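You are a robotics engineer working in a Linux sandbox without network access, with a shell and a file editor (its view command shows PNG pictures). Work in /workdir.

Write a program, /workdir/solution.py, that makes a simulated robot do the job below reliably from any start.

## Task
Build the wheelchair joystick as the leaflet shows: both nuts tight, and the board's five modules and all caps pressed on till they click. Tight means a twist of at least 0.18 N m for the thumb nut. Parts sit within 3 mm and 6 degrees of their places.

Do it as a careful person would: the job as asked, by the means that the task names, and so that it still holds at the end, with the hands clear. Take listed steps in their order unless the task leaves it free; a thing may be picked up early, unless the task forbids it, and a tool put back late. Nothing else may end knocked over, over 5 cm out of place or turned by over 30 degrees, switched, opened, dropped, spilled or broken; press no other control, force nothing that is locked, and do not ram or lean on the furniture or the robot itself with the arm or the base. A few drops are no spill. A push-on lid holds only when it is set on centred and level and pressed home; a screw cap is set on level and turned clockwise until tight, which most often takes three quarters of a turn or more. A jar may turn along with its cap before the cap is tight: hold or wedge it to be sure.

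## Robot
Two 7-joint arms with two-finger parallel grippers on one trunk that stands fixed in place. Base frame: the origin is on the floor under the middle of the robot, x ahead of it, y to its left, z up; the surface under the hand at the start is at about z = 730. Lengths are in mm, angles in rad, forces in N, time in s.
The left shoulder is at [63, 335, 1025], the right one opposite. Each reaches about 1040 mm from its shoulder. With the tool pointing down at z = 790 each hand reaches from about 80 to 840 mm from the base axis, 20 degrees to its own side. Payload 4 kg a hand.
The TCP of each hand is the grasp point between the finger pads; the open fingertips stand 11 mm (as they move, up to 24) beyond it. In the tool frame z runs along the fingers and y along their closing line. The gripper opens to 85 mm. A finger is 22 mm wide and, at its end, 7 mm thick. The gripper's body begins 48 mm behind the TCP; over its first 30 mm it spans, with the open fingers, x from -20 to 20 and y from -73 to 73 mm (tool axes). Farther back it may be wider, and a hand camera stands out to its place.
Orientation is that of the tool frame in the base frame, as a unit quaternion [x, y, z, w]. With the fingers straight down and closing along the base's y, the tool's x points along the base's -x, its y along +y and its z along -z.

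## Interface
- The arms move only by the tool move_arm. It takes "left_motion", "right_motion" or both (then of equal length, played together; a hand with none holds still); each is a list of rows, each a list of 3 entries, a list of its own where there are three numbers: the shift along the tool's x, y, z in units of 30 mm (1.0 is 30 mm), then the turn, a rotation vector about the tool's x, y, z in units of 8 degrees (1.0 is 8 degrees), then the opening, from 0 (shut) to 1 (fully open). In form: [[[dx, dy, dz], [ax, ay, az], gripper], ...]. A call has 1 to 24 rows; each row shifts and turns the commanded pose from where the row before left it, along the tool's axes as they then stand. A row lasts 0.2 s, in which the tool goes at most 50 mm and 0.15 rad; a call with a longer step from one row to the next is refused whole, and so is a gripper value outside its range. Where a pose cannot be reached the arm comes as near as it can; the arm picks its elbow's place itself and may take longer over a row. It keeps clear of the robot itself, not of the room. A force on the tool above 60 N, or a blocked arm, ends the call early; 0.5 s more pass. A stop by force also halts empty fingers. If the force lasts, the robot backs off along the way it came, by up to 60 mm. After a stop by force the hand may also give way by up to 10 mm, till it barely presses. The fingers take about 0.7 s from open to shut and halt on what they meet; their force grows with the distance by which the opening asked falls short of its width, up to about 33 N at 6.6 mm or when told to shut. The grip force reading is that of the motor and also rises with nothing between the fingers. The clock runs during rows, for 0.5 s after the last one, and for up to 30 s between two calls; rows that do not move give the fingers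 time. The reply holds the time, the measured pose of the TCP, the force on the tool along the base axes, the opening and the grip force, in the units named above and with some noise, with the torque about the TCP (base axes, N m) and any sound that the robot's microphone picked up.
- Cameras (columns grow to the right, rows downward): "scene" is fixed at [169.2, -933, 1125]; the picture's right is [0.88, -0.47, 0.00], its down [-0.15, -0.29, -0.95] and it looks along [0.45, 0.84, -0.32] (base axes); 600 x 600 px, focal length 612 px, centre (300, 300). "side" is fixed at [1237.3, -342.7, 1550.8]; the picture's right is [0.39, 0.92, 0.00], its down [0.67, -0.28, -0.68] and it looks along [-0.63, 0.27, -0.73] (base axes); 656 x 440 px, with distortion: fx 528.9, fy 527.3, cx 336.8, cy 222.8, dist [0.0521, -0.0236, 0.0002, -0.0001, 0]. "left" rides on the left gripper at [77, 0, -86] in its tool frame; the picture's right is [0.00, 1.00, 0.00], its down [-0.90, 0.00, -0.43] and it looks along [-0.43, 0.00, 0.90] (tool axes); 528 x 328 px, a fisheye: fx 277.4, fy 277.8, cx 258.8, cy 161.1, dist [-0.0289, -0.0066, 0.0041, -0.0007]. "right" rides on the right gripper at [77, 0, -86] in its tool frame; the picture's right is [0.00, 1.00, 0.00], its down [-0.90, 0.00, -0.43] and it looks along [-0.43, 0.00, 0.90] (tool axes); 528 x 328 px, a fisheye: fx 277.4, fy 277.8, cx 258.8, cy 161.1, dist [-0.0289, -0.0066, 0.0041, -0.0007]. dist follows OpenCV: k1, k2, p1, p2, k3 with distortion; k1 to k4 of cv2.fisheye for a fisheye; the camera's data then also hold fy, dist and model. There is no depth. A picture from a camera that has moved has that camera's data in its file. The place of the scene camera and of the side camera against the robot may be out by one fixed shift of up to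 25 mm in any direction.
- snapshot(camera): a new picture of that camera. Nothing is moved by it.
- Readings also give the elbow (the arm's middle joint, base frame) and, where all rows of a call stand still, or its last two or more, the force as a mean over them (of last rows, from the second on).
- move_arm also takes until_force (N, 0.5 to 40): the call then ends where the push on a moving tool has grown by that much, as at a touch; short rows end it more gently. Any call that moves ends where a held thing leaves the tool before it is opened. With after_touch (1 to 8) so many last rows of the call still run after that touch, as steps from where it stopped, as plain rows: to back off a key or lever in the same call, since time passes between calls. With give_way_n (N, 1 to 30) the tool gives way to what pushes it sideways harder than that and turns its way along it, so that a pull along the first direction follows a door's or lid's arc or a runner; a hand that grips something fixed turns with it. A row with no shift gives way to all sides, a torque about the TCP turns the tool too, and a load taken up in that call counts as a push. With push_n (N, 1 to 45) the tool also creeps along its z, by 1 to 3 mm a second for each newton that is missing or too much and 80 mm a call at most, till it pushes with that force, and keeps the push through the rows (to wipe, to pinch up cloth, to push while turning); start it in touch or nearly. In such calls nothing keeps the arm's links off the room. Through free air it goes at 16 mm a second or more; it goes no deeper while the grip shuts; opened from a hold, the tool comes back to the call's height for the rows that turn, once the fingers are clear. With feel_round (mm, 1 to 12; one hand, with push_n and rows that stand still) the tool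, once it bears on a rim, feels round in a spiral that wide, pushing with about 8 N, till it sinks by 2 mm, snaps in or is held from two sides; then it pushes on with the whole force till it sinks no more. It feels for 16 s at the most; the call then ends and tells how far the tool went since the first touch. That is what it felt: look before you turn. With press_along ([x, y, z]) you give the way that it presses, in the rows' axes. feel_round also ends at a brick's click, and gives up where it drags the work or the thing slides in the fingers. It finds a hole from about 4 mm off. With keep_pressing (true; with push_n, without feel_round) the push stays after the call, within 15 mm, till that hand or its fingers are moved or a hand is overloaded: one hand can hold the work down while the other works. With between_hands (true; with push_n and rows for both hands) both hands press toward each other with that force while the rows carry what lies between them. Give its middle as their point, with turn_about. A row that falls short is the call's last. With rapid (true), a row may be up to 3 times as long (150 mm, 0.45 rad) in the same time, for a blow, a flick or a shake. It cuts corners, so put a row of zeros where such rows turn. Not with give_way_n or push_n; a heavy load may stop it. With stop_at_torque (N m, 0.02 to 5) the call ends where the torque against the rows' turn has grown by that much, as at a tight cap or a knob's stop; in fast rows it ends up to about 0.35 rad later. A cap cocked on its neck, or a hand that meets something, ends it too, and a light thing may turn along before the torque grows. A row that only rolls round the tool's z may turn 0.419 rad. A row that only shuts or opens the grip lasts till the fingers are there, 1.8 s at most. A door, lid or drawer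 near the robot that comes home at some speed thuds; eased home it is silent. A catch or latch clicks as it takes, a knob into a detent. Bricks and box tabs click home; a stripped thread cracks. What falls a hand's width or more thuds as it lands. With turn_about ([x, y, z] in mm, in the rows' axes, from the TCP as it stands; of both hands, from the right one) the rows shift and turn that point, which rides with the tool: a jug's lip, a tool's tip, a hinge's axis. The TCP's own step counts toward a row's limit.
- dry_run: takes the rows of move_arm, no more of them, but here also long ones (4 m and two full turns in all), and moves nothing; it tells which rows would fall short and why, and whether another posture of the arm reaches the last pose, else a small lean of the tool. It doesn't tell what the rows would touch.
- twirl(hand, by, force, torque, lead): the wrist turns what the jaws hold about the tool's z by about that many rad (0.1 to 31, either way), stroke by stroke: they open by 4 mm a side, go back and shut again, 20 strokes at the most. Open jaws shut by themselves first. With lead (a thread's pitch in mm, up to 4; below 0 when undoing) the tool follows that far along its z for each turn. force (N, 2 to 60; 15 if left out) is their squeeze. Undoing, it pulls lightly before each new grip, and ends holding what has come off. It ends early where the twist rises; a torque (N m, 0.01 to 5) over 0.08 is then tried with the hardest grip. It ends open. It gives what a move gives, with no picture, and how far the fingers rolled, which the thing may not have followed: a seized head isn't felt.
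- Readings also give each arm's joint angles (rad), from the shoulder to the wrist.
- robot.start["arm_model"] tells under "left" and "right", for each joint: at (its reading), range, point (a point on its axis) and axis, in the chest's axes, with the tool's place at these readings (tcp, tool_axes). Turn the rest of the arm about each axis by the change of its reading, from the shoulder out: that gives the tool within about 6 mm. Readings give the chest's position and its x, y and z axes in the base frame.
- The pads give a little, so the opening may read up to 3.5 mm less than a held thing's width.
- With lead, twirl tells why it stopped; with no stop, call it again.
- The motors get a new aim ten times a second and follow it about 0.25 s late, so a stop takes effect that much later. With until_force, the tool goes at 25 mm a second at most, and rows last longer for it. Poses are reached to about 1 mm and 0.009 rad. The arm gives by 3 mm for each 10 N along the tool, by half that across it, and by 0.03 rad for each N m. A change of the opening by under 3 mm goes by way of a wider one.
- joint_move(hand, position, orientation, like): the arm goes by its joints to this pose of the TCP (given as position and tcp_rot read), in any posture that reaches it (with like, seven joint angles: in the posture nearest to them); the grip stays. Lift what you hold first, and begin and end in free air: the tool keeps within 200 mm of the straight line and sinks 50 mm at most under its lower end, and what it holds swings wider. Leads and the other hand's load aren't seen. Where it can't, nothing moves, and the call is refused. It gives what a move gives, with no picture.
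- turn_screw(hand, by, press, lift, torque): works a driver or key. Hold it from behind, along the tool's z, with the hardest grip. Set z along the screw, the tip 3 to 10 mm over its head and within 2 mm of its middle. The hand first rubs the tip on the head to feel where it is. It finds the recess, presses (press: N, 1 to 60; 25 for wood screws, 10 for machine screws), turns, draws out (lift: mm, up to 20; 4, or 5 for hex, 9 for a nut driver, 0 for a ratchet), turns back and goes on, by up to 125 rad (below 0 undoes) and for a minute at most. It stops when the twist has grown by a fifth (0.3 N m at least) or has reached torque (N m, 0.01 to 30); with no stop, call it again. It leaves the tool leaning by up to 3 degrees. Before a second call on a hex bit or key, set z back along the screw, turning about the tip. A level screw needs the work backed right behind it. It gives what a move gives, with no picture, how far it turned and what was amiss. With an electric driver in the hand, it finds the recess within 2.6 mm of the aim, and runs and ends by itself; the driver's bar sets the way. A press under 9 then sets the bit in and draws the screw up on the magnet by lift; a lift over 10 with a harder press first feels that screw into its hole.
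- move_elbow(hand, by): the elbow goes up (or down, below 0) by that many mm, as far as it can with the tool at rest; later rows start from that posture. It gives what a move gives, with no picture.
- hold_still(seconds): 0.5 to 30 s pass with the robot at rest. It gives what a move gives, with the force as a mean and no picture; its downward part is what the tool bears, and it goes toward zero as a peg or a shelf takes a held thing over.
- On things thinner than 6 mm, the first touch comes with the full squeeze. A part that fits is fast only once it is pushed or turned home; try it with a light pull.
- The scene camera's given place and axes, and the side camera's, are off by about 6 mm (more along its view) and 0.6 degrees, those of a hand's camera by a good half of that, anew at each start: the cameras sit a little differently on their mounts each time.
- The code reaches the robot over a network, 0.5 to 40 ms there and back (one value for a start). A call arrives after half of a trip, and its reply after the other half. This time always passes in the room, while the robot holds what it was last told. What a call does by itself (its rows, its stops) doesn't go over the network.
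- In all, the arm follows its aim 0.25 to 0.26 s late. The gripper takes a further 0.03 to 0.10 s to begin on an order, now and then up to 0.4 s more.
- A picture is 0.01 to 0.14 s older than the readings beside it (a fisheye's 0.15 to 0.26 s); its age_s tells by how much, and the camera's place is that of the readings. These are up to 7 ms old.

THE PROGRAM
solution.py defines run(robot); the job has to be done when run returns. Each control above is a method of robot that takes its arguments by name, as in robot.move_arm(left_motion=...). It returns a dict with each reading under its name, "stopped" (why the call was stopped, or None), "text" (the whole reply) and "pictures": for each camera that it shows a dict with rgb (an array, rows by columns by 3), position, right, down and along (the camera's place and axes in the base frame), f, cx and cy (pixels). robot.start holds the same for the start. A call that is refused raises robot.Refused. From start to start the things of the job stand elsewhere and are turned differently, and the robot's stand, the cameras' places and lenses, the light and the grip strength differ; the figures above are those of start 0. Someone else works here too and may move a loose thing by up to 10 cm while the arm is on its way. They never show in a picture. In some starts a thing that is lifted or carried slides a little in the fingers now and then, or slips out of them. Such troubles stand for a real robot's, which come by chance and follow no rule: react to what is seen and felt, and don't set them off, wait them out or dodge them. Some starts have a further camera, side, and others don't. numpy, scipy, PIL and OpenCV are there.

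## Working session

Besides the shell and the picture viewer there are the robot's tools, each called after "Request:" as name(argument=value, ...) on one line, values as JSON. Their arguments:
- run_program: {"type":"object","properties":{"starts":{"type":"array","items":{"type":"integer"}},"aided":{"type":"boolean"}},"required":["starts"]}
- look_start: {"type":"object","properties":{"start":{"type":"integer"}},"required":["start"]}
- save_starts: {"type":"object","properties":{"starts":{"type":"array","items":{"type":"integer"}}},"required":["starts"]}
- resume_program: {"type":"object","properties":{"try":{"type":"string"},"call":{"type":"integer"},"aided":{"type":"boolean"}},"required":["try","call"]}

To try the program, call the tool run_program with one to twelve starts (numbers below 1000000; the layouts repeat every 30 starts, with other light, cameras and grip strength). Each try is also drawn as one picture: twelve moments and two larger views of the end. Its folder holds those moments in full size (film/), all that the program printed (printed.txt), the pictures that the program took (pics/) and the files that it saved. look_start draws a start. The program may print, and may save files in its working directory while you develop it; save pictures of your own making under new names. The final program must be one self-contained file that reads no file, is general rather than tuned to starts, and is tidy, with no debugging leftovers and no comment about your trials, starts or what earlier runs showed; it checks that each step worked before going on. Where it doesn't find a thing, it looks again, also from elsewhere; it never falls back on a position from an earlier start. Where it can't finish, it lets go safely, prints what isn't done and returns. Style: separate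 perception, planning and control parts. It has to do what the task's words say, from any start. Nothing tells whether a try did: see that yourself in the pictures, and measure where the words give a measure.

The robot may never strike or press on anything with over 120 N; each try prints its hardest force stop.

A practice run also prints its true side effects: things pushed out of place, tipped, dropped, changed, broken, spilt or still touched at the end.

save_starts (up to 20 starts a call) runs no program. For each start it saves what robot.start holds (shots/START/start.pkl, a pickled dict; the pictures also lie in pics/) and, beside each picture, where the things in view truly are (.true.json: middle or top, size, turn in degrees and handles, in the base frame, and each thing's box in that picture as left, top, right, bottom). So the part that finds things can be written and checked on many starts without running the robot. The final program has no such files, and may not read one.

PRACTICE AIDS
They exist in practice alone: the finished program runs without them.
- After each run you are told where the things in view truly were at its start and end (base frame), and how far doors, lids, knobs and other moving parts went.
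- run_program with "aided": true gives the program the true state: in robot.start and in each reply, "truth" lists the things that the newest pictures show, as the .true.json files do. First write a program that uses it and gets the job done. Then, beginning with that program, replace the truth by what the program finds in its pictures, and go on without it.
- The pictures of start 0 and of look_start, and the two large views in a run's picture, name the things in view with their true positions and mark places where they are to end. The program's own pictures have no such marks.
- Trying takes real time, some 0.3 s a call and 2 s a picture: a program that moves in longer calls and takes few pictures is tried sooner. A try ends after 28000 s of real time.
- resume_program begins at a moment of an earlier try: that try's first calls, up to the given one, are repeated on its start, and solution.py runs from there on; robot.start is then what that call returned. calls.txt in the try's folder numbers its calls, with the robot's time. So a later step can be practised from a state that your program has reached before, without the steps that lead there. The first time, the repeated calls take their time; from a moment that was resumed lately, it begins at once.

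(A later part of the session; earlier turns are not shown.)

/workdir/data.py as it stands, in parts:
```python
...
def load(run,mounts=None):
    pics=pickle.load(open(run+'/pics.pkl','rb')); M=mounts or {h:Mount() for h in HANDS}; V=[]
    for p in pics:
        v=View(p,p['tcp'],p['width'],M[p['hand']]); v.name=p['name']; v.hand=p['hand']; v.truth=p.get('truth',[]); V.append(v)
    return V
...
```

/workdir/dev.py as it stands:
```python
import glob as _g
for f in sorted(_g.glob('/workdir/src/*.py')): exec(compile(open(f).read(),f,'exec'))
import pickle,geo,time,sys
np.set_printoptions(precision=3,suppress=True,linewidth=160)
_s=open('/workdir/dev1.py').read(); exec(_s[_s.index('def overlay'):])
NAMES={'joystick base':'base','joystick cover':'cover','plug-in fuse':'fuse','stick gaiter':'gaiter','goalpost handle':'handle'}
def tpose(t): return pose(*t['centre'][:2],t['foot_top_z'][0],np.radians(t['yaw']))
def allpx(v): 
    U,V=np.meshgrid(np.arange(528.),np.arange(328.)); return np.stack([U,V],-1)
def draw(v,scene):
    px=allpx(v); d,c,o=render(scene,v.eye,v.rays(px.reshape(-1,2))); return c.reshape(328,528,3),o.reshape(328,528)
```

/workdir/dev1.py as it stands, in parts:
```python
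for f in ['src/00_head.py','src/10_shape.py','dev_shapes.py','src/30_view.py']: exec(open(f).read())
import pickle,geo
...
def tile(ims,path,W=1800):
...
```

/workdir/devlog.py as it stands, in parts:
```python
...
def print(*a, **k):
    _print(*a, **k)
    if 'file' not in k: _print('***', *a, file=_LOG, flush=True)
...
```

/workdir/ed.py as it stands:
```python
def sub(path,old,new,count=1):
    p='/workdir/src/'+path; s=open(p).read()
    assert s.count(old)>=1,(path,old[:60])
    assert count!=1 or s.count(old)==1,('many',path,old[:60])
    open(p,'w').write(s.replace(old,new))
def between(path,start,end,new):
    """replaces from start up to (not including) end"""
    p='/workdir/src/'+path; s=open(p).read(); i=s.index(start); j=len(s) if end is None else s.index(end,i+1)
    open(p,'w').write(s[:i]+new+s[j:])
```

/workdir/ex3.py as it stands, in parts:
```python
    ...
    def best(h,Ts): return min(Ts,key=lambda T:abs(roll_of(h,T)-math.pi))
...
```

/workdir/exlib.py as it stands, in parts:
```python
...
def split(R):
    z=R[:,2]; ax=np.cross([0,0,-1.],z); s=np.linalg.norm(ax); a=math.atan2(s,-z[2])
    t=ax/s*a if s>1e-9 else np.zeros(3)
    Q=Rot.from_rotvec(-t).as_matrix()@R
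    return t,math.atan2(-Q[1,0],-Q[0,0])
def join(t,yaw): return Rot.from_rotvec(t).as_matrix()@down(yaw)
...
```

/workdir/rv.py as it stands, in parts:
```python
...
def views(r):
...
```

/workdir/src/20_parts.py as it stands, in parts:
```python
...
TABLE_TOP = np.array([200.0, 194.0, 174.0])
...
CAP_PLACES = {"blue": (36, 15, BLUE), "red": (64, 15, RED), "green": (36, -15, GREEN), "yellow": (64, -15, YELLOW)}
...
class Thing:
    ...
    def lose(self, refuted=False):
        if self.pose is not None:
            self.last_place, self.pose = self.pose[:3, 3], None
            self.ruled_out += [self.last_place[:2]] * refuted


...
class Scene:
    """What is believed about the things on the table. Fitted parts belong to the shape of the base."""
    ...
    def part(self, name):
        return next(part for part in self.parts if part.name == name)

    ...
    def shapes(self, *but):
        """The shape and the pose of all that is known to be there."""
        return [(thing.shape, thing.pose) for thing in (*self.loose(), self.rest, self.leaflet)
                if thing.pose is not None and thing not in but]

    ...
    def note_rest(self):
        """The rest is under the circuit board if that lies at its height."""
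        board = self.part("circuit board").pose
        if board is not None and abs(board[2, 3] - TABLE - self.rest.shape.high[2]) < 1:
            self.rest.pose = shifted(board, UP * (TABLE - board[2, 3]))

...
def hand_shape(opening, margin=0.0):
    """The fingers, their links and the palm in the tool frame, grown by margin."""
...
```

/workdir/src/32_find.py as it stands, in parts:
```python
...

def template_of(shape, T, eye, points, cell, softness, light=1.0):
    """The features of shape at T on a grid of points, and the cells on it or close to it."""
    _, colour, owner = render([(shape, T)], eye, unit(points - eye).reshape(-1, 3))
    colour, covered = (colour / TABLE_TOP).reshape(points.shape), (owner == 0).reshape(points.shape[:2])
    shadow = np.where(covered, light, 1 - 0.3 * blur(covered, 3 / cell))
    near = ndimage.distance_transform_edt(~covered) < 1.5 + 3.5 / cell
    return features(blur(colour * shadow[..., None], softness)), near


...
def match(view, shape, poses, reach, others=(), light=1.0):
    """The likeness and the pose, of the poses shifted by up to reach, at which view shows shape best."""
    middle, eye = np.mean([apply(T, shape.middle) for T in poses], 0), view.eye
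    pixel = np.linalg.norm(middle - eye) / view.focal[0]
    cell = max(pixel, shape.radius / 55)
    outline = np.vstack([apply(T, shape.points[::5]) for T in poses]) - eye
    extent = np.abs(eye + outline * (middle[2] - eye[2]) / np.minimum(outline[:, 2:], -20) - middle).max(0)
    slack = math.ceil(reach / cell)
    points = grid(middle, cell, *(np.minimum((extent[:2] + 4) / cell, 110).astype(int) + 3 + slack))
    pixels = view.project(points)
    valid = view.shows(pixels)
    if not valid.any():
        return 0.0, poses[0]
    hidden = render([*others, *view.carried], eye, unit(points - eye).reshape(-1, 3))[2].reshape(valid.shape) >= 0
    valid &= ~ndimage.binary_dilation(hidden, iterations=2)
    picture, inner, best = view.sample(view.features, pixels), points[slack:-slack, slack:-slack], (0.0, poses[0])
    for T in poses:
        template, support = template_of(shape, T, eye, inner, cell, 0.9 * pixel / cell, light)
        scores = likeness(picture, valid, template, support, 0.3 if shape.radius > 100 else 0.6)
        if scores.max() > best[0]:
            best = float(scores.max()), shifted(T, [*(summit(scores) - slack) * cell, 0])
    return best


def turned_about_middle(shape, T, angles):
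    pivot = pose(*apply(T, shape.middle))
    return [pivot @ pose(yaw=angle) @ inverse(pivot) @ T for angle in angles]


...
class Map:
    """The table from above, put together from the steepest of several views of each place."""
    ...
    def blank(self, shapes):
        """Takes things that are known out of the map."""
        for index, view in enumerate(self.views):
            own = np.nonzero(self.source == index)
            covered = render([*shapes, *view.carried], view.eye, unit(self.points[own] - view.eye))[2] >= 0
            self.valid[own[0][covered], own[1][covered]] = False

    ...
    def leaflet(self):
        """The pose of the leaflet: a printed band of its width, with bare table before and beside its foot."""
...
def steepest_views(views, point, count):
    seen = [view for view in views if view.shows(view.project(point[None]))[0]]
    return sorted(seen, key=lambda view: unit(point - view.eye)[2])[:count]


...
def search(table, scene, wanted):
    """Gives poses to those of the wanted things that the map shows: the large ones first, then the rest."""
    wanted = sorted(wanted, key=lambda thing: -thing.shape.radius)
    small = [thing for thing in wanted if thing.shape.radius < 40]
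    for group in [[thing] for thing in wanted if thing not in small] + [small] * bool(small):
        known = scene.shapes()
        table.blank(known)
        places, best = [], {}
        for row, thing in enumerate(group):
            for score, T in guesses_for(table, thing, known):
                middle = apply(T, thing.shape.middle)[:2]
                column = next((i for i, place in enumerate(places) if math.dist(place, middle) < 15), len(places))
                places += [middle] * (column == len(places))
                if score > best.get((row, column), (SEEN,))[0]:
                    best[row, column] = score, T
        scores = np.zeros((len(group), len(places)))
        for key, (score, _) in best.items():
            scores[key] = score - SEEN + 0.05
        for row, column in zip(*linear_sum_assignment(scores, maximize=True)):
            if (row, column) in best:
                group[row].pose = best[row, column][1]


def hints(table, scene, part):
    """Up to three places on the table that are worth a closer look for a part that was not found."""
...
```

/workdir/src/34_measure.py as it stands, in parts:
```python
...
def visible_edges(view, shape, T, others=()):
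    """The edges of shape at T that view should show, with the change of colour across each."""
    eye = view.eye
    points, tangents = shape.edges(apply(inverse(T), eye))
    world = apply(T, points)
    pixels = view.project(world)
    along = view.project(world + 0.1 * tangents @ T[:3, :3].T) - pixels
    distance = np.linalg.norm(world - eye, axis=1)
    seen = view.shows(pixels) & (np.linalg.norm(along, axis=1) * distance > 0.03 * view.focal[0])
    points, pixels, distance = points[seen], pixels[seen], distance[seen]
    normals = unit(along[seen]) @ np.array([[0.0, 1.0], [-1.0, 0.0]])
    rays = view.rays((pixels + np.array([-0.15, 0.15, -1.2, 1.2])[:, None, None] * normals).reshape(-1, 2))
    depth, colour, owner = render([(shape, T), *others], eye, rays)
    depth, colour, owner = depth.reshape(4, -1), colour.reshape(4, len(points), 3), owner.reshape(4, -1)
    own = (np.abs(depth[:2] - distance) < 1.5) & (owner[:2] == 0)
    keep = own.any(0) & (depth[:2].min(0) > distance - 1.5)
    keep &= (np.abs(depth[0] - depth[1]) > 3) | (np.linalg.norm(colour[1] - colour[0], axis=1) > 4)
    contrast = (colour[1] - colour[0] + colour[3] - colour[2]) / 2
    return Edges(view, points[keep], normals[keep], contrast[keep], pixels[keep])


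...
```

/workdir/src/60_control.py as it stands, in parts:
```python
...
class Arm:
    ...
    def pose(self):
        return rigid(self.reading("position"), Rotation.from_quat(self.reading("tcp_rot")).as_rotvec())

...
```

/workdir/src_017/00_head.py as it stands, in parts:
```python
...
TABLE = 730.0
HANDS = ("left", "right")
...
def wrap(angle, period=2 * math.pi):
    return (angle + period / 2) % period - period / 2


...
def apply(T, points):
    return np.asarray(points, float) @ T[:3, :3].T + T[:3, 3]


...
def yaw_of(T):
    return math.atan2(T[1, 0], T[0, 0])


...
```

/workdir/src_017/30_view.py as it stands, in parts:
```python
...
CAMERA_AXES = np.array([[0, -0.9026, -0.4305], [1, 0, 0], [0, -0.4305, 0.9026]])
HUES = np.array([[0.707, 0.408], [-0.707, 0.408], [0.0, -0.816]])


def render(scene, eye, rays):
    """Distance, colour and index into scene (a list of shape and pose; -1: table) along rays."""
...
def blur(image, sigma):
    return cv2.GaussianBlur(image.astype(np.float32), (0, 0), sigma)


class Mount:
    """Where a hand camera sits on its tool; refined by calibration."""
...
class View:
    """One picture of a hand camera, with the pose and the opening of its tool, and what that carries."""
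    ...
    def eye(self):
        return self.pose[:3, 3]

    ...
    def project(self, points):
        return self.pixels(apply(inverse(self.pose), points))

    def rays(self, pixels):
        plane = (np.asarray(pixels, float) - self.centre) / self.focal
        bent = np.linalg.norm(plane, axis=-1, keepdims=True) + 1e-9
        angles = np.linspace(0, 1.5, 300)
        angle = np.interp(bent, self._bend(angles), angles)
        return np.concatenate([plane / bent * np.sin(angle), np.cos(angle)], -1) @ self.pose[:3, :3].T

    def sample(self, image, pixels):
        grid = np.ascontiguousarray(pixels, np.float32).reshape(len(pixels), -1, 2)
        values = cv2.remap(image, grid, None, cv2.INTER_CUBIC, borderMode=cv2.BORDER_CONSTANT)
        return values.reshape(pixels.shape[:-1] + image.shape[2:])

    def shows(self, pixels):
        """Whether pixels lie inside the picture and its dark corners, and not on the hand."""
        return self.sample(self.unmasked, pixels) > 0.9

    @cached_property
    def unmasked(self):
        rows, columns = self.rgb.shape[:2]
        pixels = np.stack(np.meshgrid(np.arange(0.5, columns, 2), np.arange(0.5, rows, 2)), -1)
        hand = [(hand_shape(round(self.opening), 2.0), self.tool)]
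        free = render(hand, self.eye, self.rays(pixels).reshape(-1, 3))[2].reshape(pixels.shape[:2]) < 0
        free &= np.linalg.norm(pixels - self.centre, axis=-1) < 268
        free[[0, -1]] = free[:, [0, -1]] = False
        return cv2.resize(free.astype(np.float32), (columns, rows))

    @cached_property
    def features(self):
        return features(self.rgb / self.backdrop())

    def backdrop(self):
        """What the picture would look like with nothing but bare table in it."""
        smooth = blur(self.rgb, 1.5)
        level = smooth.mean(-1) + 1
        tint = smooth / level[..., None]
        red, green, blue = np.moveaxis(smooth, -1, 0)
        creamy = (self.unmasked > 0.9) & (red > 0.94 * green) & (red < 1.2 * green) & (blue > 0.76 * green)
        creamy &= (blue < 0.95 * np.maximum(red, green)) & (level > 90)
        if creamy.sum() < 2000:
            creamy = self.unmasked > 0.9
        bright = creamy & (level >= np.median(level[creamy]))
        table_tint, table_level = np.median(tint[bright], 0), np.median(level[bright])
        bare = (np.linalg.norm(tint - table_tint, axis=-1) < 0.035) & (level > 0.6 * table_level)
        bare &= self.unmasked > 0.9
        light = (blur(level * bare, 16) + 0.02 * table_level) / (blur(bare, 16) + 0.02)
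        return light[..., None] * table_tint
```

View /workdir/tmp/a.png

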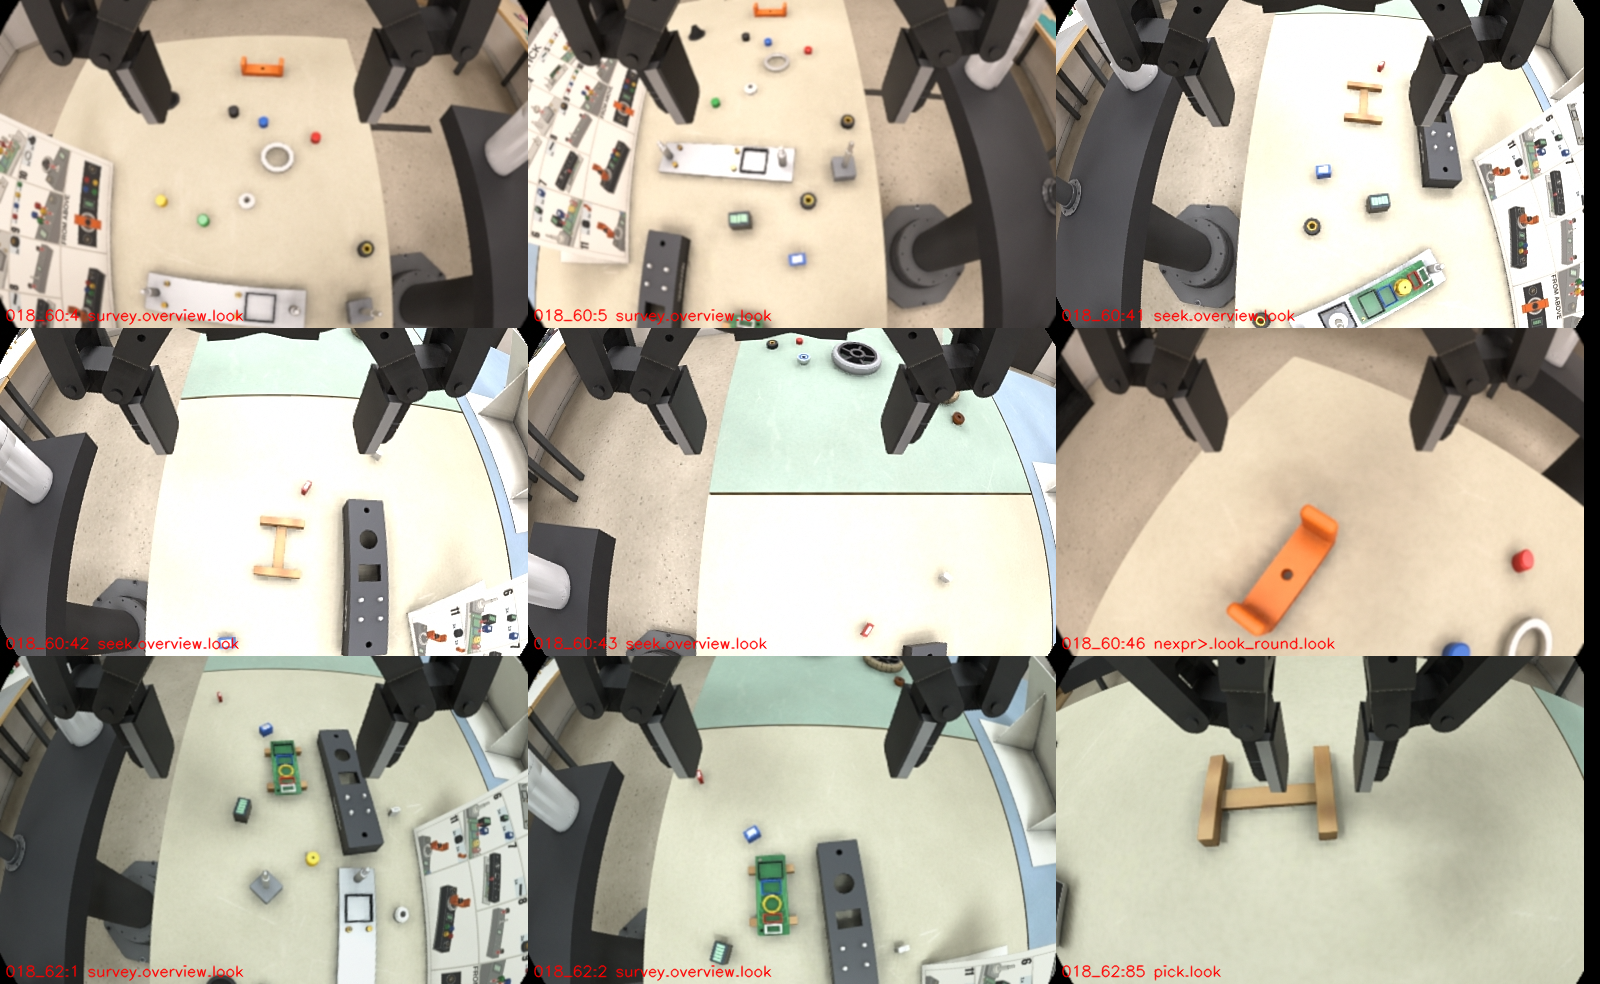

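```bash
cd /workdir && export OMP_NUM_THREADS=1 OPENBLAS_NUM_THREADS=1; python3 rv.py 018_62:0,4,5,88,92,93; python3 - <<'E'
exec(open('/workdir/rv.py').read().split("if __name__")[0])
V=views('018_62'); print({k:(None if T is None else T[:3,3].round().tolist()) for k,T in V[12].raw['belief'].items()})
E
```

```text
{'base': [649.0, -120.0, 730.0], 'stick unit': [514.0, -27.0, 730.0], 'centring cone': [727.0, -81.0, 730.0], 'circuit board': [547.0, 190.0, 744.0], 'buzzer': [586.0, 17.0, 730.0], 'fuse': [403.0, 399.0, 730.0], 'radio module': [741.0, 99.0, 730.0], 'display': [475.0, 99.0, 730.0], 'relay': [512.0, 288.0, 730.0], 'cover': [656.0, 146.0, 730.0], 'first thumb nut': [543.0, -363.0, 730.0], 'second thumb nut': [499.0, -259.0, 730.0], 'blue cap': [823.0, -493.0, 730.0], 'red cap': [649.0, -350.0, 730.0], 'green cap': [512.0, -185.0, 730.0], 'yellow cap': [570.0, 229.0, 730.0], 'gaiter': [450.0, -185.0, 730.0], 'gaiter ring': [602.0, -458.0, 730.0], 'handle': [440.0, -479.0, 730.0], 'handle cap': [716.0, -368.0, 730.0], 'board rest': [547.0, 190.0, 730.0], 'leaflet': [767.0, -145.0, 730.0]}
```

View /workdir/tmp/a.png

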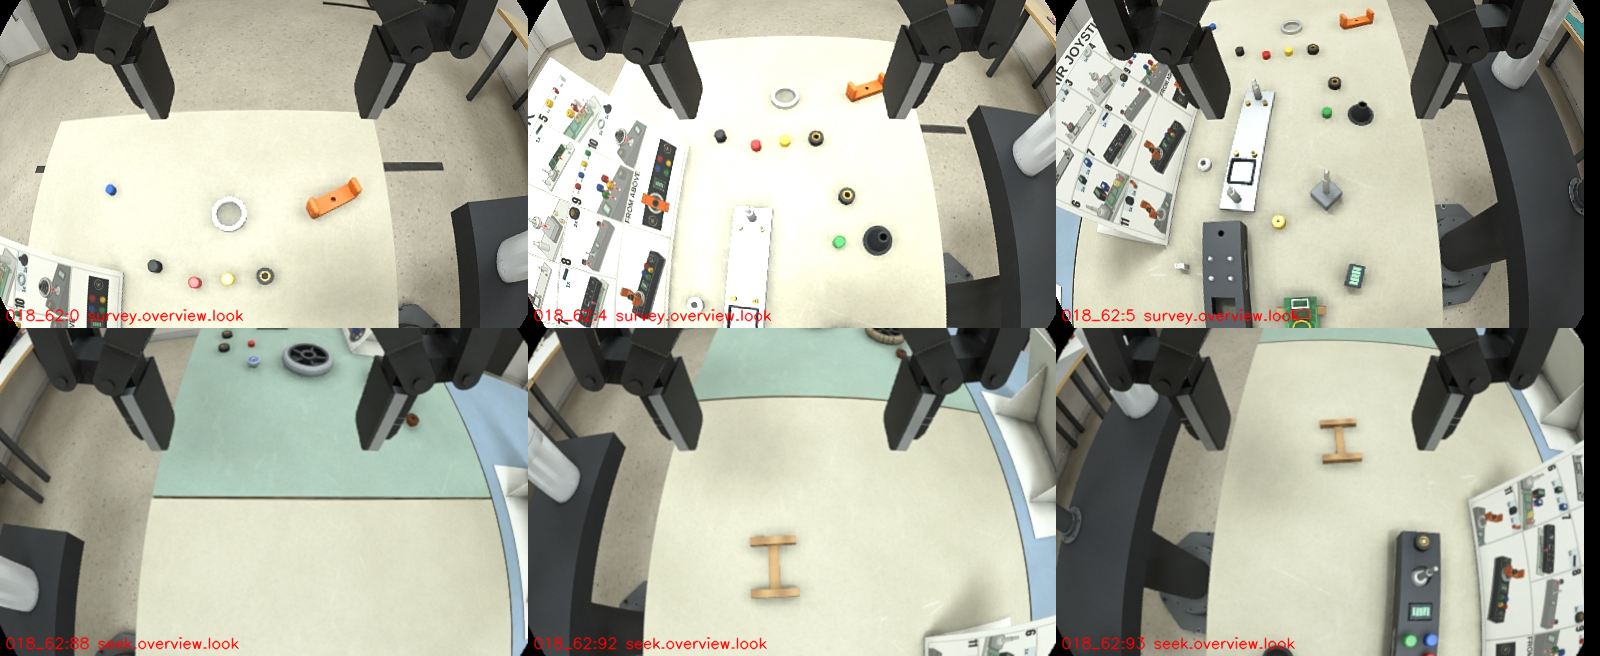

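```bash
cd /workdir && cat > t36.py <<'E'
exec(open('/workdir/rv.py').read().split("if __name__")[0])
import itertools
def stats(v):
    m=v.unmasked>0.9; hand=(v.unmasked<0.1); hand[:, :110]=0; hand[:,420:]=0; hand[:200]=0
    b=v.backdrop(); c=np.median(b[m],0)
    return c,np.median(v.rgb[hand],0),v.rgb.mean()
for r in sys.argv[1:]:
    V=views(r)
    for h in HANDS:
        W=[v for v in V if v.hand==h]
        S=[stats(v) for v in W[:3]+W[5::9]]
        print(r,h[0],' '.join('%d/%d/%d:%d:%d'%(*c,f.mean(),a) for c,f,a in S))
E
export OMP_NUM_THREADS=1 OPENBLAS_NUM_THREADS=1; python3 t36.py 018_60 018_62 018_63 018_77 018_78 018_82 018_67 018_81
```

```text
018_60 l 251/249/230:59:173 246/237/216:65:191 246/231/209:64:201 246/243/221:64:176 253/251/232:69:185
018_60 r 215/199/173:58:153 228/210/184:64:159 239/222/193:67:162 220/203/177:57:168 245/228/199:56:174 224/207/179:52:164 240/222/193:60:182
018_62 l 204/206/183:51:142 214/216/193:58:155 238/239/214:63:173 225/227/203:63:167 225/227/203:54:165 211/213/190:52:171
018_62 r 229/229/206:55:175 244/244/223:70:187 215/215/192:56:152 220/220/197:57:178 230/230/204:52:179 231/231/206:54:174 214/214/191:41:172 199/199/177:48:130 228/228/203:46:162 238/238/212:49:163 231/231/206:51:170
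018_63 l 194/183/164:40:124 202/191/171:43:137 196/185/165:40:132 195/184/165:45:137 192/181/162:44:132 176/166/148:35:127 187/177/157:37:133
018_63 r 200/191/169:55:151 210/200/177:55:146 198/188/167:54:138 175/167/147:47:136 195/186/164:56:150 182/173/152:50:141 173/164/145:48:106 185/177/156:47:149 165/157/138:42:108 171/163/143:48:122 174/166/146:53:133 173/164/146:54:111
018_77 l 187/172/148:42:113 185/170/147:43:119 186/171/147:40:117 176/162/140:39:122 167/154/133:37:106
018_77 r 161/149/129:31:110 165/152/132:33:111 158/146/127:32:98 177/163/142:37:132 159/147/128:27:105 159/146/127:33:110 157/145/126:33:110 175/161/140:33:116 146/134/116:27:79 171/157/136:29:99 162/149/129:31:110 170/157/136:30:100 154/142/122:25:111 168/155/134:37:101
018_78 l 225/207/172:48:140 221/203/169:49:146 227/209/175:48:152 239/222/185:56:152 227/209/175:43:166
018_78 r 182/169/140:41:128 196/182/151:44:131 195/181/150:44:125 210/195/162:46:150 194/180/150:35:144 193/179/149:34:137 196/181/151:44:145 201/187/156:37:120 191/177/147:41:131 194/180/150:33:132 189/176/146:44:137 194/179/149:32:140 212/197/164:42:148
018_82 l 228/219/196:60:157 223/215/192:62:157 237/228/204:64:173 216/207/185:58:158 215/206/184:44:157
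018_82 r 194/188/170:47:146 181/176/159:45:132 210/204/184:55:146 176/171/154:42:137 183/177/160:42:133 176/170/153:41:133 166/161/144:37:123 176/170/153:44:128 181/176/158:31:127 175/169/152:41:127 179/173/156:41:123 183/178/160:47:153 180/175/157:35:130
018_67 l 195/190/167:46:133 188/183/161:47:132 226/220/193:56:161 193/188/166:47:130 209/204/179:49:152
018_67 r 190/187/166:42:143 186/182/162:42:137 195/191/170:46:138 191/187/166:44:147 172/169/150:35:134 195/191/170:39:144 172/169/150:40:126 183/179/158:40:116 177/174/155:39:124 180/176/157:40:122 197/193/172:39:139 197/193/172:40:154 199/195/174:40:149 185/181/160:41:129
018_81 l 209/213/197:47:144 189/193/178:45:136 218/222/205:54:162 202/206/189:49:153 178/182/167:44:145 185/188/173:38:128 193/197/181:43:148 205/208/191:44:150 201/205/188:41:132 184/187/171:34:139 188/191/175:46:144 200/203/187:47:154 211/215/198:51:162
018_81 r 210/209/193:86:170 210/209/194:109:157 232/232/213:119:168 199/199/181:83:161 201/200/183:46:143 195/195/181:45:165
```

```bash
cd /workdir && cat > mkset.py <<'E'
"""overview views of all runs with the best known pose of each part (from calibrated close looks)"""
exec(open('/workdir/rv.py').read().split("if __name__")[0])
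import re,os
L=pickle.load(open('tmp/layouts30.pkl','rb')); out={}
if os.path.exists('tmp/set.pkl'): out=pickle.load(open('tmp/set.pkl','rb'))
CAPS={}
for r in sys.argv[1:]:
    V=views(r); n=int(r.split('_')[1])%30; P={k:T for k,T in L[n].items() if 'cap' not in k or k=='handle cap'}
    b=next(v for v in V if not v.name.split('.')[-2:] in (['overview','look'],['survey','look'])).raw['belief']
    for c in CAP_PLACES: P[c+' cap']=b[c+' cap']
    P['leaflet']=b['leaflet']
    if r=='018_62': P['yellow cap']=pose(598,-356,730)
    raw=[dict(v.raw,rgb=cv2.imencode('.png',v.raw['rgb'])[1],mount=[w for w in V if w.hand==v.hand][-1].raw['mount']) for v in V[:12]]
    out[r]=raw,P
pickle.dump(out,open('tmp/set.pkl','wb')); print(list(out))
E
cat > ds.py <<'E'
exec(open('/workdir/rv.py').read().split("if __name__")[0])
SET=pickle.load(open('tmp/set.pkl','rb'))
def case(r,calibrated=False):
    raw,P=SET[r]; V=[]
    for p in raw:
        p=dict(p,rgb=cv2.imdecode(p['rgb'],1)); m=Mount()
        if calibrated: m.pose=p['mount']
        v=View(p,p['tcp'],p['width'],m); v.hand=p['hand']; v.i=len(V); v.name=p['name']; V.append(v)
    return V,P
E
cat > t37.py <<'E'
exec(open('ds.py').read())
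for r in sys.argv[1:] or SET:
    V,P=case(r); sc=Scene(); out=[]
    for p in sc.parts+[sc.leaflet]: p.pose=P[p.name]
    for p in sc.parts:
        if p.pose is None: continue
        vs=steepest_views(V[:6],apply(p.pose,p.shape.middle),3)
        s=[match(v,p.shape,turned_about_middle(p.shape,p.pose,(-.1,0,.1) if p.period else (0,)),14,sc.shapes(p))[0] for v in vs]
        if max(s[:2])<0.86: out.append('%s %s'%(p.name,'/'.join('%d:%.2f'%(v.i,x) for v,x in zip(vs,s))))
    print(r,'; '.join(out),flush=True)
E
export OMP_NUM_THREADS=1 OPENBLAS_NUM_THREADS=1; ls runs | grep -v "^00\|^010\|^011" | tr '\n' ' '; python3 mkset.py 018_60 018_62 018_63 018_77 018_78 018_82 018_67 018_81 016_4 016_8 016_12 016_14 015_7 015_10 013_3 013_5 013_6; python3 t37.py
```

```text
012_start1 012_start2 012_start3 012_start4 013_start3 013_start4 013_start5 013_start6 014_start4 015_start10 015_start4 015_start7 015_start8 016_start12 016_start14 016_start4 016_start8 017_start12 017_start14 017_start4 017_start8 018_start60 018_start62 018_start63 018_start67 018_start77 018_start78 018_start81 018_start82 ['018_60', '018_62', '018_63', '018_77', '018_78', '018_82', '018_67', '018_81', '016_4', '016_8', '016_12', '016_14', '015_7', '015_10', '013_3', '013_5', '013_6']
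018_60 fuse 3:0.72/2:0.68/1:0.89; radio module 3:0.63
018_62 radio module 2:0.82/5:0.74/1:0.82; gaiter ring 0:0.83/4:0.67/5:0.64
018_63 gaiter ring 4:0.77/1:0.83/5:0.80
018_77 base 4:0.85/1:0.80/5:0.89; radio module 5:0.80/1:0.86
018_78 gaiter ring 0:0.81/4:0.83/5:0.60
018_82 
018_67 radio module 2:0.84/5:0.82/1:0.82
018_81 
016_4 
016_8 
016_12 
016_14 radio module 5:0.81/2:0.83/1:0.85; gaiter ring 0:0.81/4:0.83/5:0.64
015_7 radio module 2:0.84/5:0.82/1:0.72; gaiter ring 0:0.80/4:0.84/5:0.67
015_10 
013_3 gaiter ring 4:0.85/1:0.81/5:0.88
013_5 
013_6 
```

```bash
cd /workdir && cat > t38.py <<'E'
exec(open('ds.py').read())
items=[('018_60',3,'fuse'),('018_60',2,'fuse'),('018_60',1,'fuse'),('018_60',3,'radio module'),('018_60',2,'circuit board'),('018_62',0,'yellow cap'),('018_62',4,'yellow cap'),('018_62',4,'gaiter ring'),('018_62',5,'gaiter ring'),('018_77',5,'radio module'),('018_63',4,'gaiter ring'),('018_62',2,'radio module')]
ims=[]
for r,i,n in items:
    V,P=case(r,True); v=V[i]; sh=Scene().part(n).shape; T=P[n]
    s,T=match(v,sh,turned_about_middle(sh,T,(-.1,0,.1)),10)
    u,w=v.project(apply(T,sh.middle)[None])[0]; h=int(max(16,sh.radius*0.9))
    a=cv2.getRectSubPix(v.rgb[...,::-1].astype(np.uint8),(2*h,2*h),(float(u),float(w)))
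    m=blur(draw(v,[(sh,T)])[0]/TABLE_TOP*v.backdrop(),0.8); b=cv2.getRectSubPix(np.clip(m,0,255)[...,::-1].astype(np.uint8),(2*h,2*h),(float(u),float(w)))
    im=cv2.resize(np.vstack([a[::-1,::-1],b[::-1,::-1]]),(260,520),interpolation=cv2.INTER_CUBIC); cv2.putText(im,'%s:%d %s %.2f'%(r[4:],i,n,s),(3,14),0,0.45,(0,0,255),1,cv2.LINE_AA); ims.append(im)
    print(r,i,n,'%.2f'%s,'table',v.backdrop()[int(w),int(u)].round())
tile(ims,'/workdir/tmp/a.png',1600)
E
export OMP_NUM_THREADS=1 OPENBLAS_NUM_THREADS=1; python3 t38.py
```

```text
018_60 3 fuse 0.74 table [247. 232. 211.]
018_60 2 fuse 0.70 table [247. 239. 218.]
018_60 1 fuse 0.91 table [254. 252. 233.]
018_60 3 radio module 0.63 table [242. 228. 207.]
018_60 2 circuit board 0.90 table [247. 239. 218.]
018_62 0 yellow cap 0.59 table [242. 241. 217.]
018_62 4 yellow cap 0.97 table [251. 251. 230.]
018_62 4 gaiter ring 0.69 table [240. 240. 219.]
018_62 5 gaiter ring 0.64 table [221. 221. 197.]
018_77 5 radio module 0.80 table [158. 146. 127.]
018_63 4 gaiter ring 0.79 table [165. 158. 140.]
018_62 2 radio module 0.81 table [207. 209. 186.]
```

View /workdir/tmp/a.png

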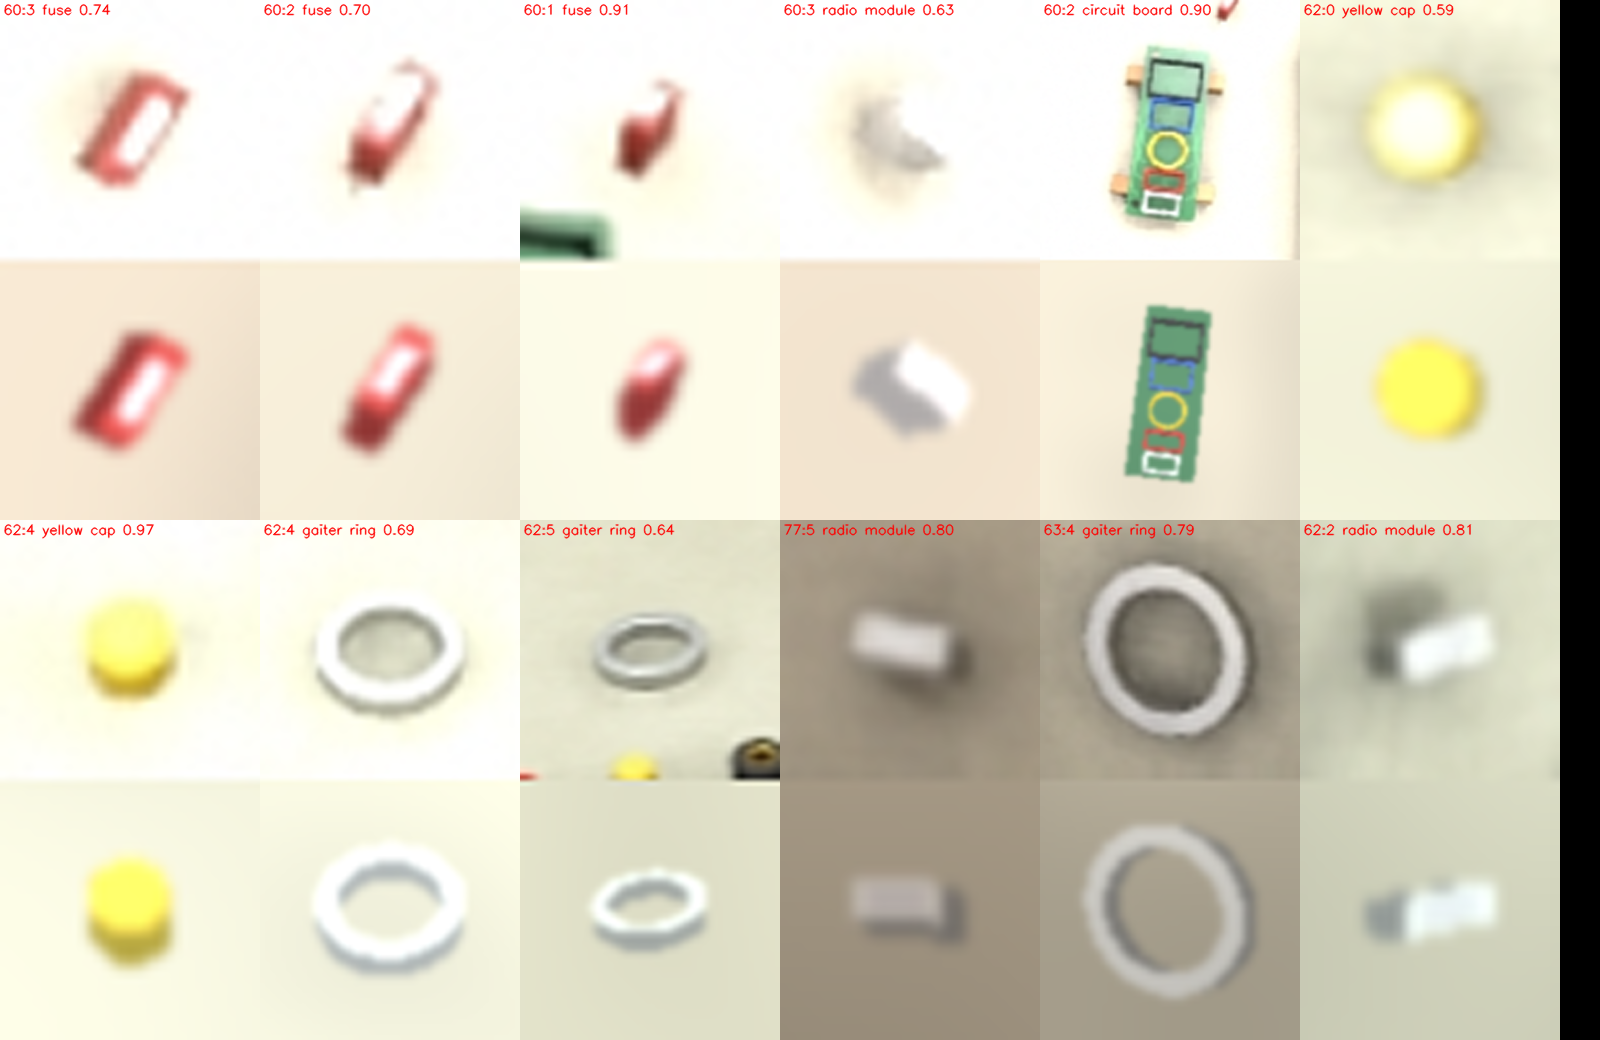

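```bash
cd /workdir && cat > e1.py <<'E'
from ed import *
sub('30_view.py','''HUES = np.array([[0.707, 0.408], [-0.707, 0.408], [0.0, -0.816]])
''','''HUES = np.array([[0.707, 0.408], [-0.707, 0.408], [0.0, -0.816]])
BRIGHTEST = 254.0                   # where the channels of a picture clip
''')
between('30_view.py','''    @cached_property
    def unmasked''',None,'''    @cached_property
    def coarse_pixels(self):
        rows, columns = self.rgb.shape[:2]
        return np.stack(np.meshgrid(np.arange(0.5, columns, 2), np.arange(0.5, rows, 2)), -1)

    def full_size(self, coarse):
        return cv2.resize(coarse.astype(np.float32), self.rgb.shape[1::-1])

    @cached_property
    def unmasked(self):
        pixels, hand = self.coarse_pixels, [(hand_shape(round(self.opening), 2.0), self.tool)]
        free = render(hand, self.eye, self.rays(pixels).reshape(-1, 3))[2].reshape(pixels.shape[:2]) < 0
        free &= np.linalg.norm(pixels - self.centre, axis=-1) < 268
        free[[0, -1]] = free[:, [0, -1]] = False
        return self.full_size(free)

    @cached_property
    def features(self):
        return features(self.rgb / np.minimum(self.backdrop, BRIGHTEST))

    def table_colour(self, smooth):
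        """The colour of the well-lit table, from cream pixels that are not clipped, if possible in its middle."""
        rays, (red, green, blue) = self.rays(self.coarse_pixels), np.moveaxis(smooth, -1, 0)
        ground = self.eye + rays * (TABLE - self.eye[2]) / np.minimum(rays[..., 2:], -1e-3)
        chosen = self.unmasked > 0.9
        for test in ((red > 0.94 * green) & (red < 1.2 * green) & (blue > 0.76 * green) & (green > 90)
                     & (blue < 0.95 * np.maximum(red, green)), smooth.max(-1) < BRIGHTEST - 4,
                     self.full_size((np.abs(ground[..., :2] - (620, 0)) < (220, 550)).all(-1)) > 0.5):
            if (chosen & test).sum() > 1000:
                chosen &= test
        colours = smooth[chosen]
        return np.median(colours[colours.sum(1) >= np.median(colours.sum(1))], 0)

    @cached_property
    def backdrop(self):
        """What the picture would look like with nothing but bare table in it, if its channels did not clip."""
        smooth = np.minimum(blur(self.rgb, 1.5), BRIGHTEST) + 1e-3
        table = self.table_colour(smooth)
        light = (smooth / table).max(-1)
        ratio = smooth / np.minimum(light[..., None] * table, BRIGHTEST)
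        light = np.where(smooth.max(-1) < BRIGHTEST - 4, (smooth / table).mean(-1), light)
        bare = (ratio.std(-1) < 0.021) & (light > 0.6) & (light < 1.3 + 0.3 * (table.max() > 225)) & (self.unmasked > 0.9)
        return ((blur(light * bare, 16) + 0.02) / (blur(bare, 16) + 0.02))[..., None] * table
''')
sub('32_find.py','''def template_of(shape, T, eye, points, cell, softness, light=1.0):
    """The features of shape at T on a grid of points, and the cells on it or close to it."""
''','''def template_of(shape, T, eye, points, cell, softness, light=1.0, table=TABLE_TOP):
    """The features of shape at T on a grid of points, and the cells on it or close to it.

    light is the share of the light that falls on the shape, table the colour that the table has in the picture.
    """
''')
sub('32_find.py','''    return features(blur(colour * shadow[..., None], softness)), near
''','''    seen = np.minimum(blur(colour * shadow[..., None], softness) * table, BRIGHTEST)
    return features(seen / np.minimum(table, BRIGHTEST)), near
''')
sub('32_find.py','''    for T in poses:
        template, support = template_of(shape, T, eye, inner, cell, 0.9 * pixel / cell, light)
''','''    table = view.sample(view.backdrop, pixels[valid]).mean(0)
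    for T in poses:
        template, support = template_of(shape, T, eye, inner, cell, 0.9 * pixel / cell, light, table)
''')
sub('32_find.py','''                group[row].pose = best[row, column][1]
''','''                group[row].pose = best[row, column][1]
        scene.note_rest()
''')
E
python3 e1.py; sed -i 's/v.backdrop()/v.backdrop/g' t38.py t36.py; export OMP_NUM_THREADS=1 OPENBLAS_NUM_THREADS=1; python3 t37.py; cat > t39.py <<'E'
exec(open('ds.py').read())
ims=[]
for a in sys.argv[1:]:
    r,i=a.split(':'); v=case(r)[0][int(i)]
    f=v.features; im=np.clip(np.linalg.norm(f,axis=-1)*500,0,255).astype(np.uint8)
    ims+=[cv2.cvtColor(im[::-1,::-1],cv2.COLOR_GRAY2BGR)]
tile(ims,'/workdir/tmp/a.png',1600)
E
python3 t39.py 018_60:1 018_60:2 018_60:3 018_62:4 018_62:0 018_77:5
```

```text
018_60 radio module 3:0.53
018_62 radio module 2:0.82/5:0.73/1:0.81
018_63 gaiter ring 4:0.77/1:0.82/5:0.79
018_77 base 4:0.85/1:0.80/5:0.89; radio module 5:0.80/1:0.86
018_78 gaiter ring 0:0.81/4:0.83/5:0.60
018_82 
018_67 radio module 2:0.84/5:0.82/1:0.82
018_81 
016_4 
016_8 
016_12 
016_14 radio module 5:0.78/2:0.82/1:0.84; gaiter ring 0:0.81/4:0.83/5:0.63
015_7 radio module 2:0.83/5:0.82/1:0.69; gaiter ring 0:0.79/4:0.84/5:0.67
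015_10 
013_3 gaiter ring 4:0.85/1:0.81/5:0.88
013_5 
013_6 
```

View /workdir/tmp/a.png

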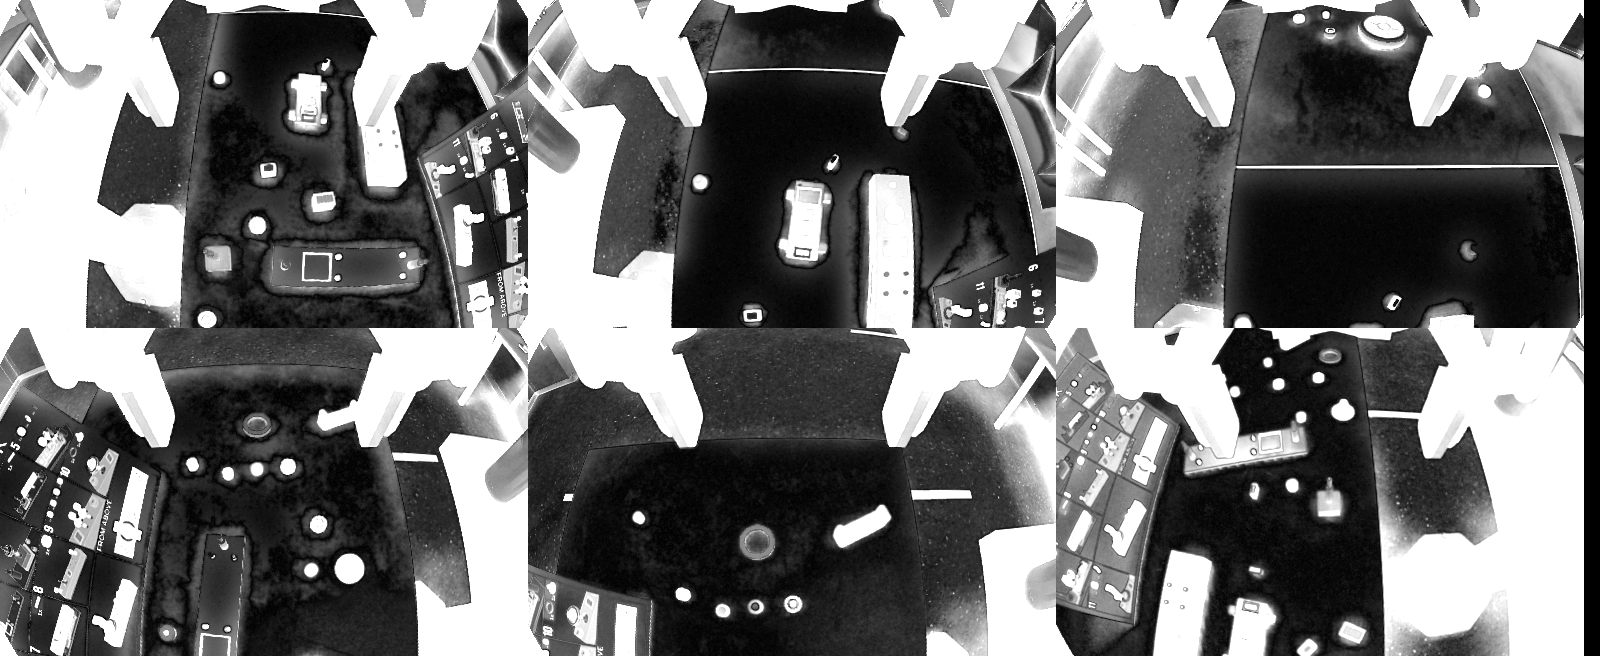

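```bash
cd /workdir && cat > e1.py <<'E'
from ed import *
sub('34_measure.py','''    depth, colour, owner = render([(shape, T), *others], eye, rays)
''','''    depth, colour, owner = render([(shape, T), *others], eye, rays)
    colour = np.minimum(colour, BRIGHTEST * TABLE_TOP / view.table_at(apply(T, shape.middle)))
''')
sub('30_view.py','''    def table_colour(self, smooth):''','''    def table_at(self, point):
        """The colour, before clipping, that bare table has where the picture shows point."""
        column, row = np.clip(self.project(point[None])[0], 0, np.subtract(self.rgb.shape[1::-1], 1)).astype(int)
        return self.backdrop[row, column]

    def table_colour(self, smooth):''')
sub('32_find.py','''    table = view.sample(view.backdrop, pixels[valid]).mean(0)
''','')
sub('32_find.py','0.9 * pixel / cell, light, table)','0.9 * pixel / cell, light, view.table_at(middle))')
E
python3 e1.py; cat > t40.py <<'E'
exec(open('ds.py').read())
def near(P,p,T):
    names=[k for k in P if 'nut' in k] if 'nut' in p.name else [p.name]
    return min(math.dist(P[k][:2,3],T[:2,3]) for k in names if P[k] is not None)
mode=sys.argv[1]
for r in sys.argv[2:] or SET:
    V,P=case(r,mode=='seek'); V=V[:6]; t=time.time(); bad=[]
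    if mode=='survey':
        sc=Scene(); table=Map(V,(620,-30),(400,700)); sc.leaflet.pose=table.leaflet(); search(table,sc,sc.parts)
        if math.dist(sc.leaflet.pose[:2,3],P['leaflet'][:2,3])>8: bad.append('leaflet %s vs %s'%(sc.leaflet.pose[:2,3].round(),P['leaflet'][:2,3].round()))
        for p in sc.parts:
            if p.pose is None: bad.append(p.name+' MISSING')
            elif P[p.name] is not None and (near(P,p,p.pose)>12 or p.period and abs(wrap(yaw_of(p.pose)-yaw_of(P[p.name]),p.period))>0.5): bad.append('%s %.0f at %s'%(p.name,near(P,p,p.pose),p.pose[:2,3].round()))
    else:
        for name in ('radio module','fuse','yellow cap','gaiter ring','centring cone','handle cap'):
            sc=Scene()
            for p in sc.parts+[sc.leaflet]: p.pose=P[p.name]
            sc.note_rest(); sc.area=cv2.convexHull(np.float32([p.pose[:2,3] for p in sc.parts if p.pose is not None])); p=sc.part(name)
            if p.pose is None: continue
            p.pose=None; table=Map(V,(620,-30),(400,700)); search(table,sc,[p])
            if p.pose is None or near(P,p,p.pose)>12:
                bad.append('%s %s hints %s'%(name,None if p.pose is None else p.pose[:2,3].round(),[round(math.dist(h[:2],P[name][:2,3])) for h in (p.lose(),hints(table,sc,p))[1]]))
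    print(r,'cpu %.0f'%(time.time()-t),bad,flush=True)
E
export OMP_NUM_THREADS=1 OPENBLAS_NUM_THREADS=1; A="018_60 018_62 018_63 018_77 018_78 018_82 018_67 018_81 016_4"; B="016_8 016_12 016_14 015_7 015_10 013_3 013_5 013_6"; (timeout 570 python3 t40.py survey $A > tmp/p1.txt 2>&1 & timeout 570 python3 t40.py survey $B > tmp/p2.txt 2>&1; wait); cat tmp/p1.txt tmp/p2.txt
```

```text
018_60 cpu 52 ['leaflet [ 828. -172.] vs [ 821. -119.]', 'radio module MISSING']
018_62 cpu 50 []
018_63 cpu 50 []
018_77 cpu 52 []
018_78 cpu 49 []
018_82 cpu 50 []
018_67 cpu 53 []
018_81 cpu 58 []
016_4 cpu 54 []
016_8 cpu 52 []
016_12 cpu 50 []
016_14 cpu 50 []
015_7 cpu 53 []
015_10 cpu 48 []
013_3 cpu 51 []
013_5 cpu 55 []
013_6 cpu 57 []
```

```bash
cd /workdir && export OMP_NUM_THREADS=1 OPENBLAS_NUM_THREADS=1; A="018_60 018_62 018_63 018_77 018_78 018_82 018_67 018_81 016_4"; B="016_8 016_12 016_14 015_7 015_10 013_3 013_5 013_6"; (timeout 570 python3 t40.py seek $A > tmp/p1.txt 2>&1 & timeout 570 python3 t40.py seek $B > tmp/p2.txt 2>&1; wait); cat tmp/p1.txt tmp/p2.txt
```

```text
018_60 cpu 10 ['radio module None hints [517, 338, 277]']
018_62 cpu 8 []
018_63 cpu 7 []
018_77 cpu 7 []
018_78 cpu 7 []
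018_82 cpu 7 []
018_67 cpu 8 []
018_81 cpu 7 []
016_4 cpu 7 []
016_8 cpu 9 []
016_12 cpu 7 []
016_14 cpu 9 ['radio module None hints [3, 120, 427]']
015_7 cpu 7 []
015_10 cpu 7 []
013_3 cpu 8 []
013_5 cpu 8 []
013_6 cpu 7 []
```

```bash
cd /workdir && cat > t41.py <<'E'
exec(open('ds.py').read())
r=sys.argv[1]; V,P=case(r,True); table=Map(V[:6],(620,-30),(400,700)); L=table.leaflet()
ims=[]
for i in (1,4,5,2):
    v=V[i]; im=v.rgb[...,::-1].astype(np.uint8).copy()
    for T,c in ((L,(0,0,255)),(P['leaflet'],(255,0,0))):
        pts=[(0,y,0) for y in np.linspace(-210,210,20)]+[(0,210,z) for z in np.linspace(0,297,20)]+[(0,-210,z) for z in np.linspace(0,297,20)]
        for u,w in v.project(apply(T,pts)): cv2.circle(im,(int(u),int(w)),2,c,-1)
    ims.append(im[::-1,::-1].copy())
sc=Scene()
for p in sc.parts+[sc.leaflet]: p.pose=P[p.name]
sc.note_rest(); sc.part('radio module').pose=None; table.blank(sc.shapes())
m=np.clip(np.linalg.norm(table.picture,axis=-1)*800,0,255).astype(np.uint8); m=cv2.cvtColor(m,cv2.COLOR_GRAY2BGR); m[~table.valid]=(120,0,0)
ims.append(cv2.resize(m[::-1,::-1],(1056,656))[:328*2]); 
top=np.hstack([np.vstack(ims[:2]),ims[4]]); cv2.imwrite('tmp/a.png',top)
E
export OMP_NUM_THREADS=1 OPENBLAS_NUM_THREADS=1; python3 t41.py 018_60
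```

```text
(no output)
```

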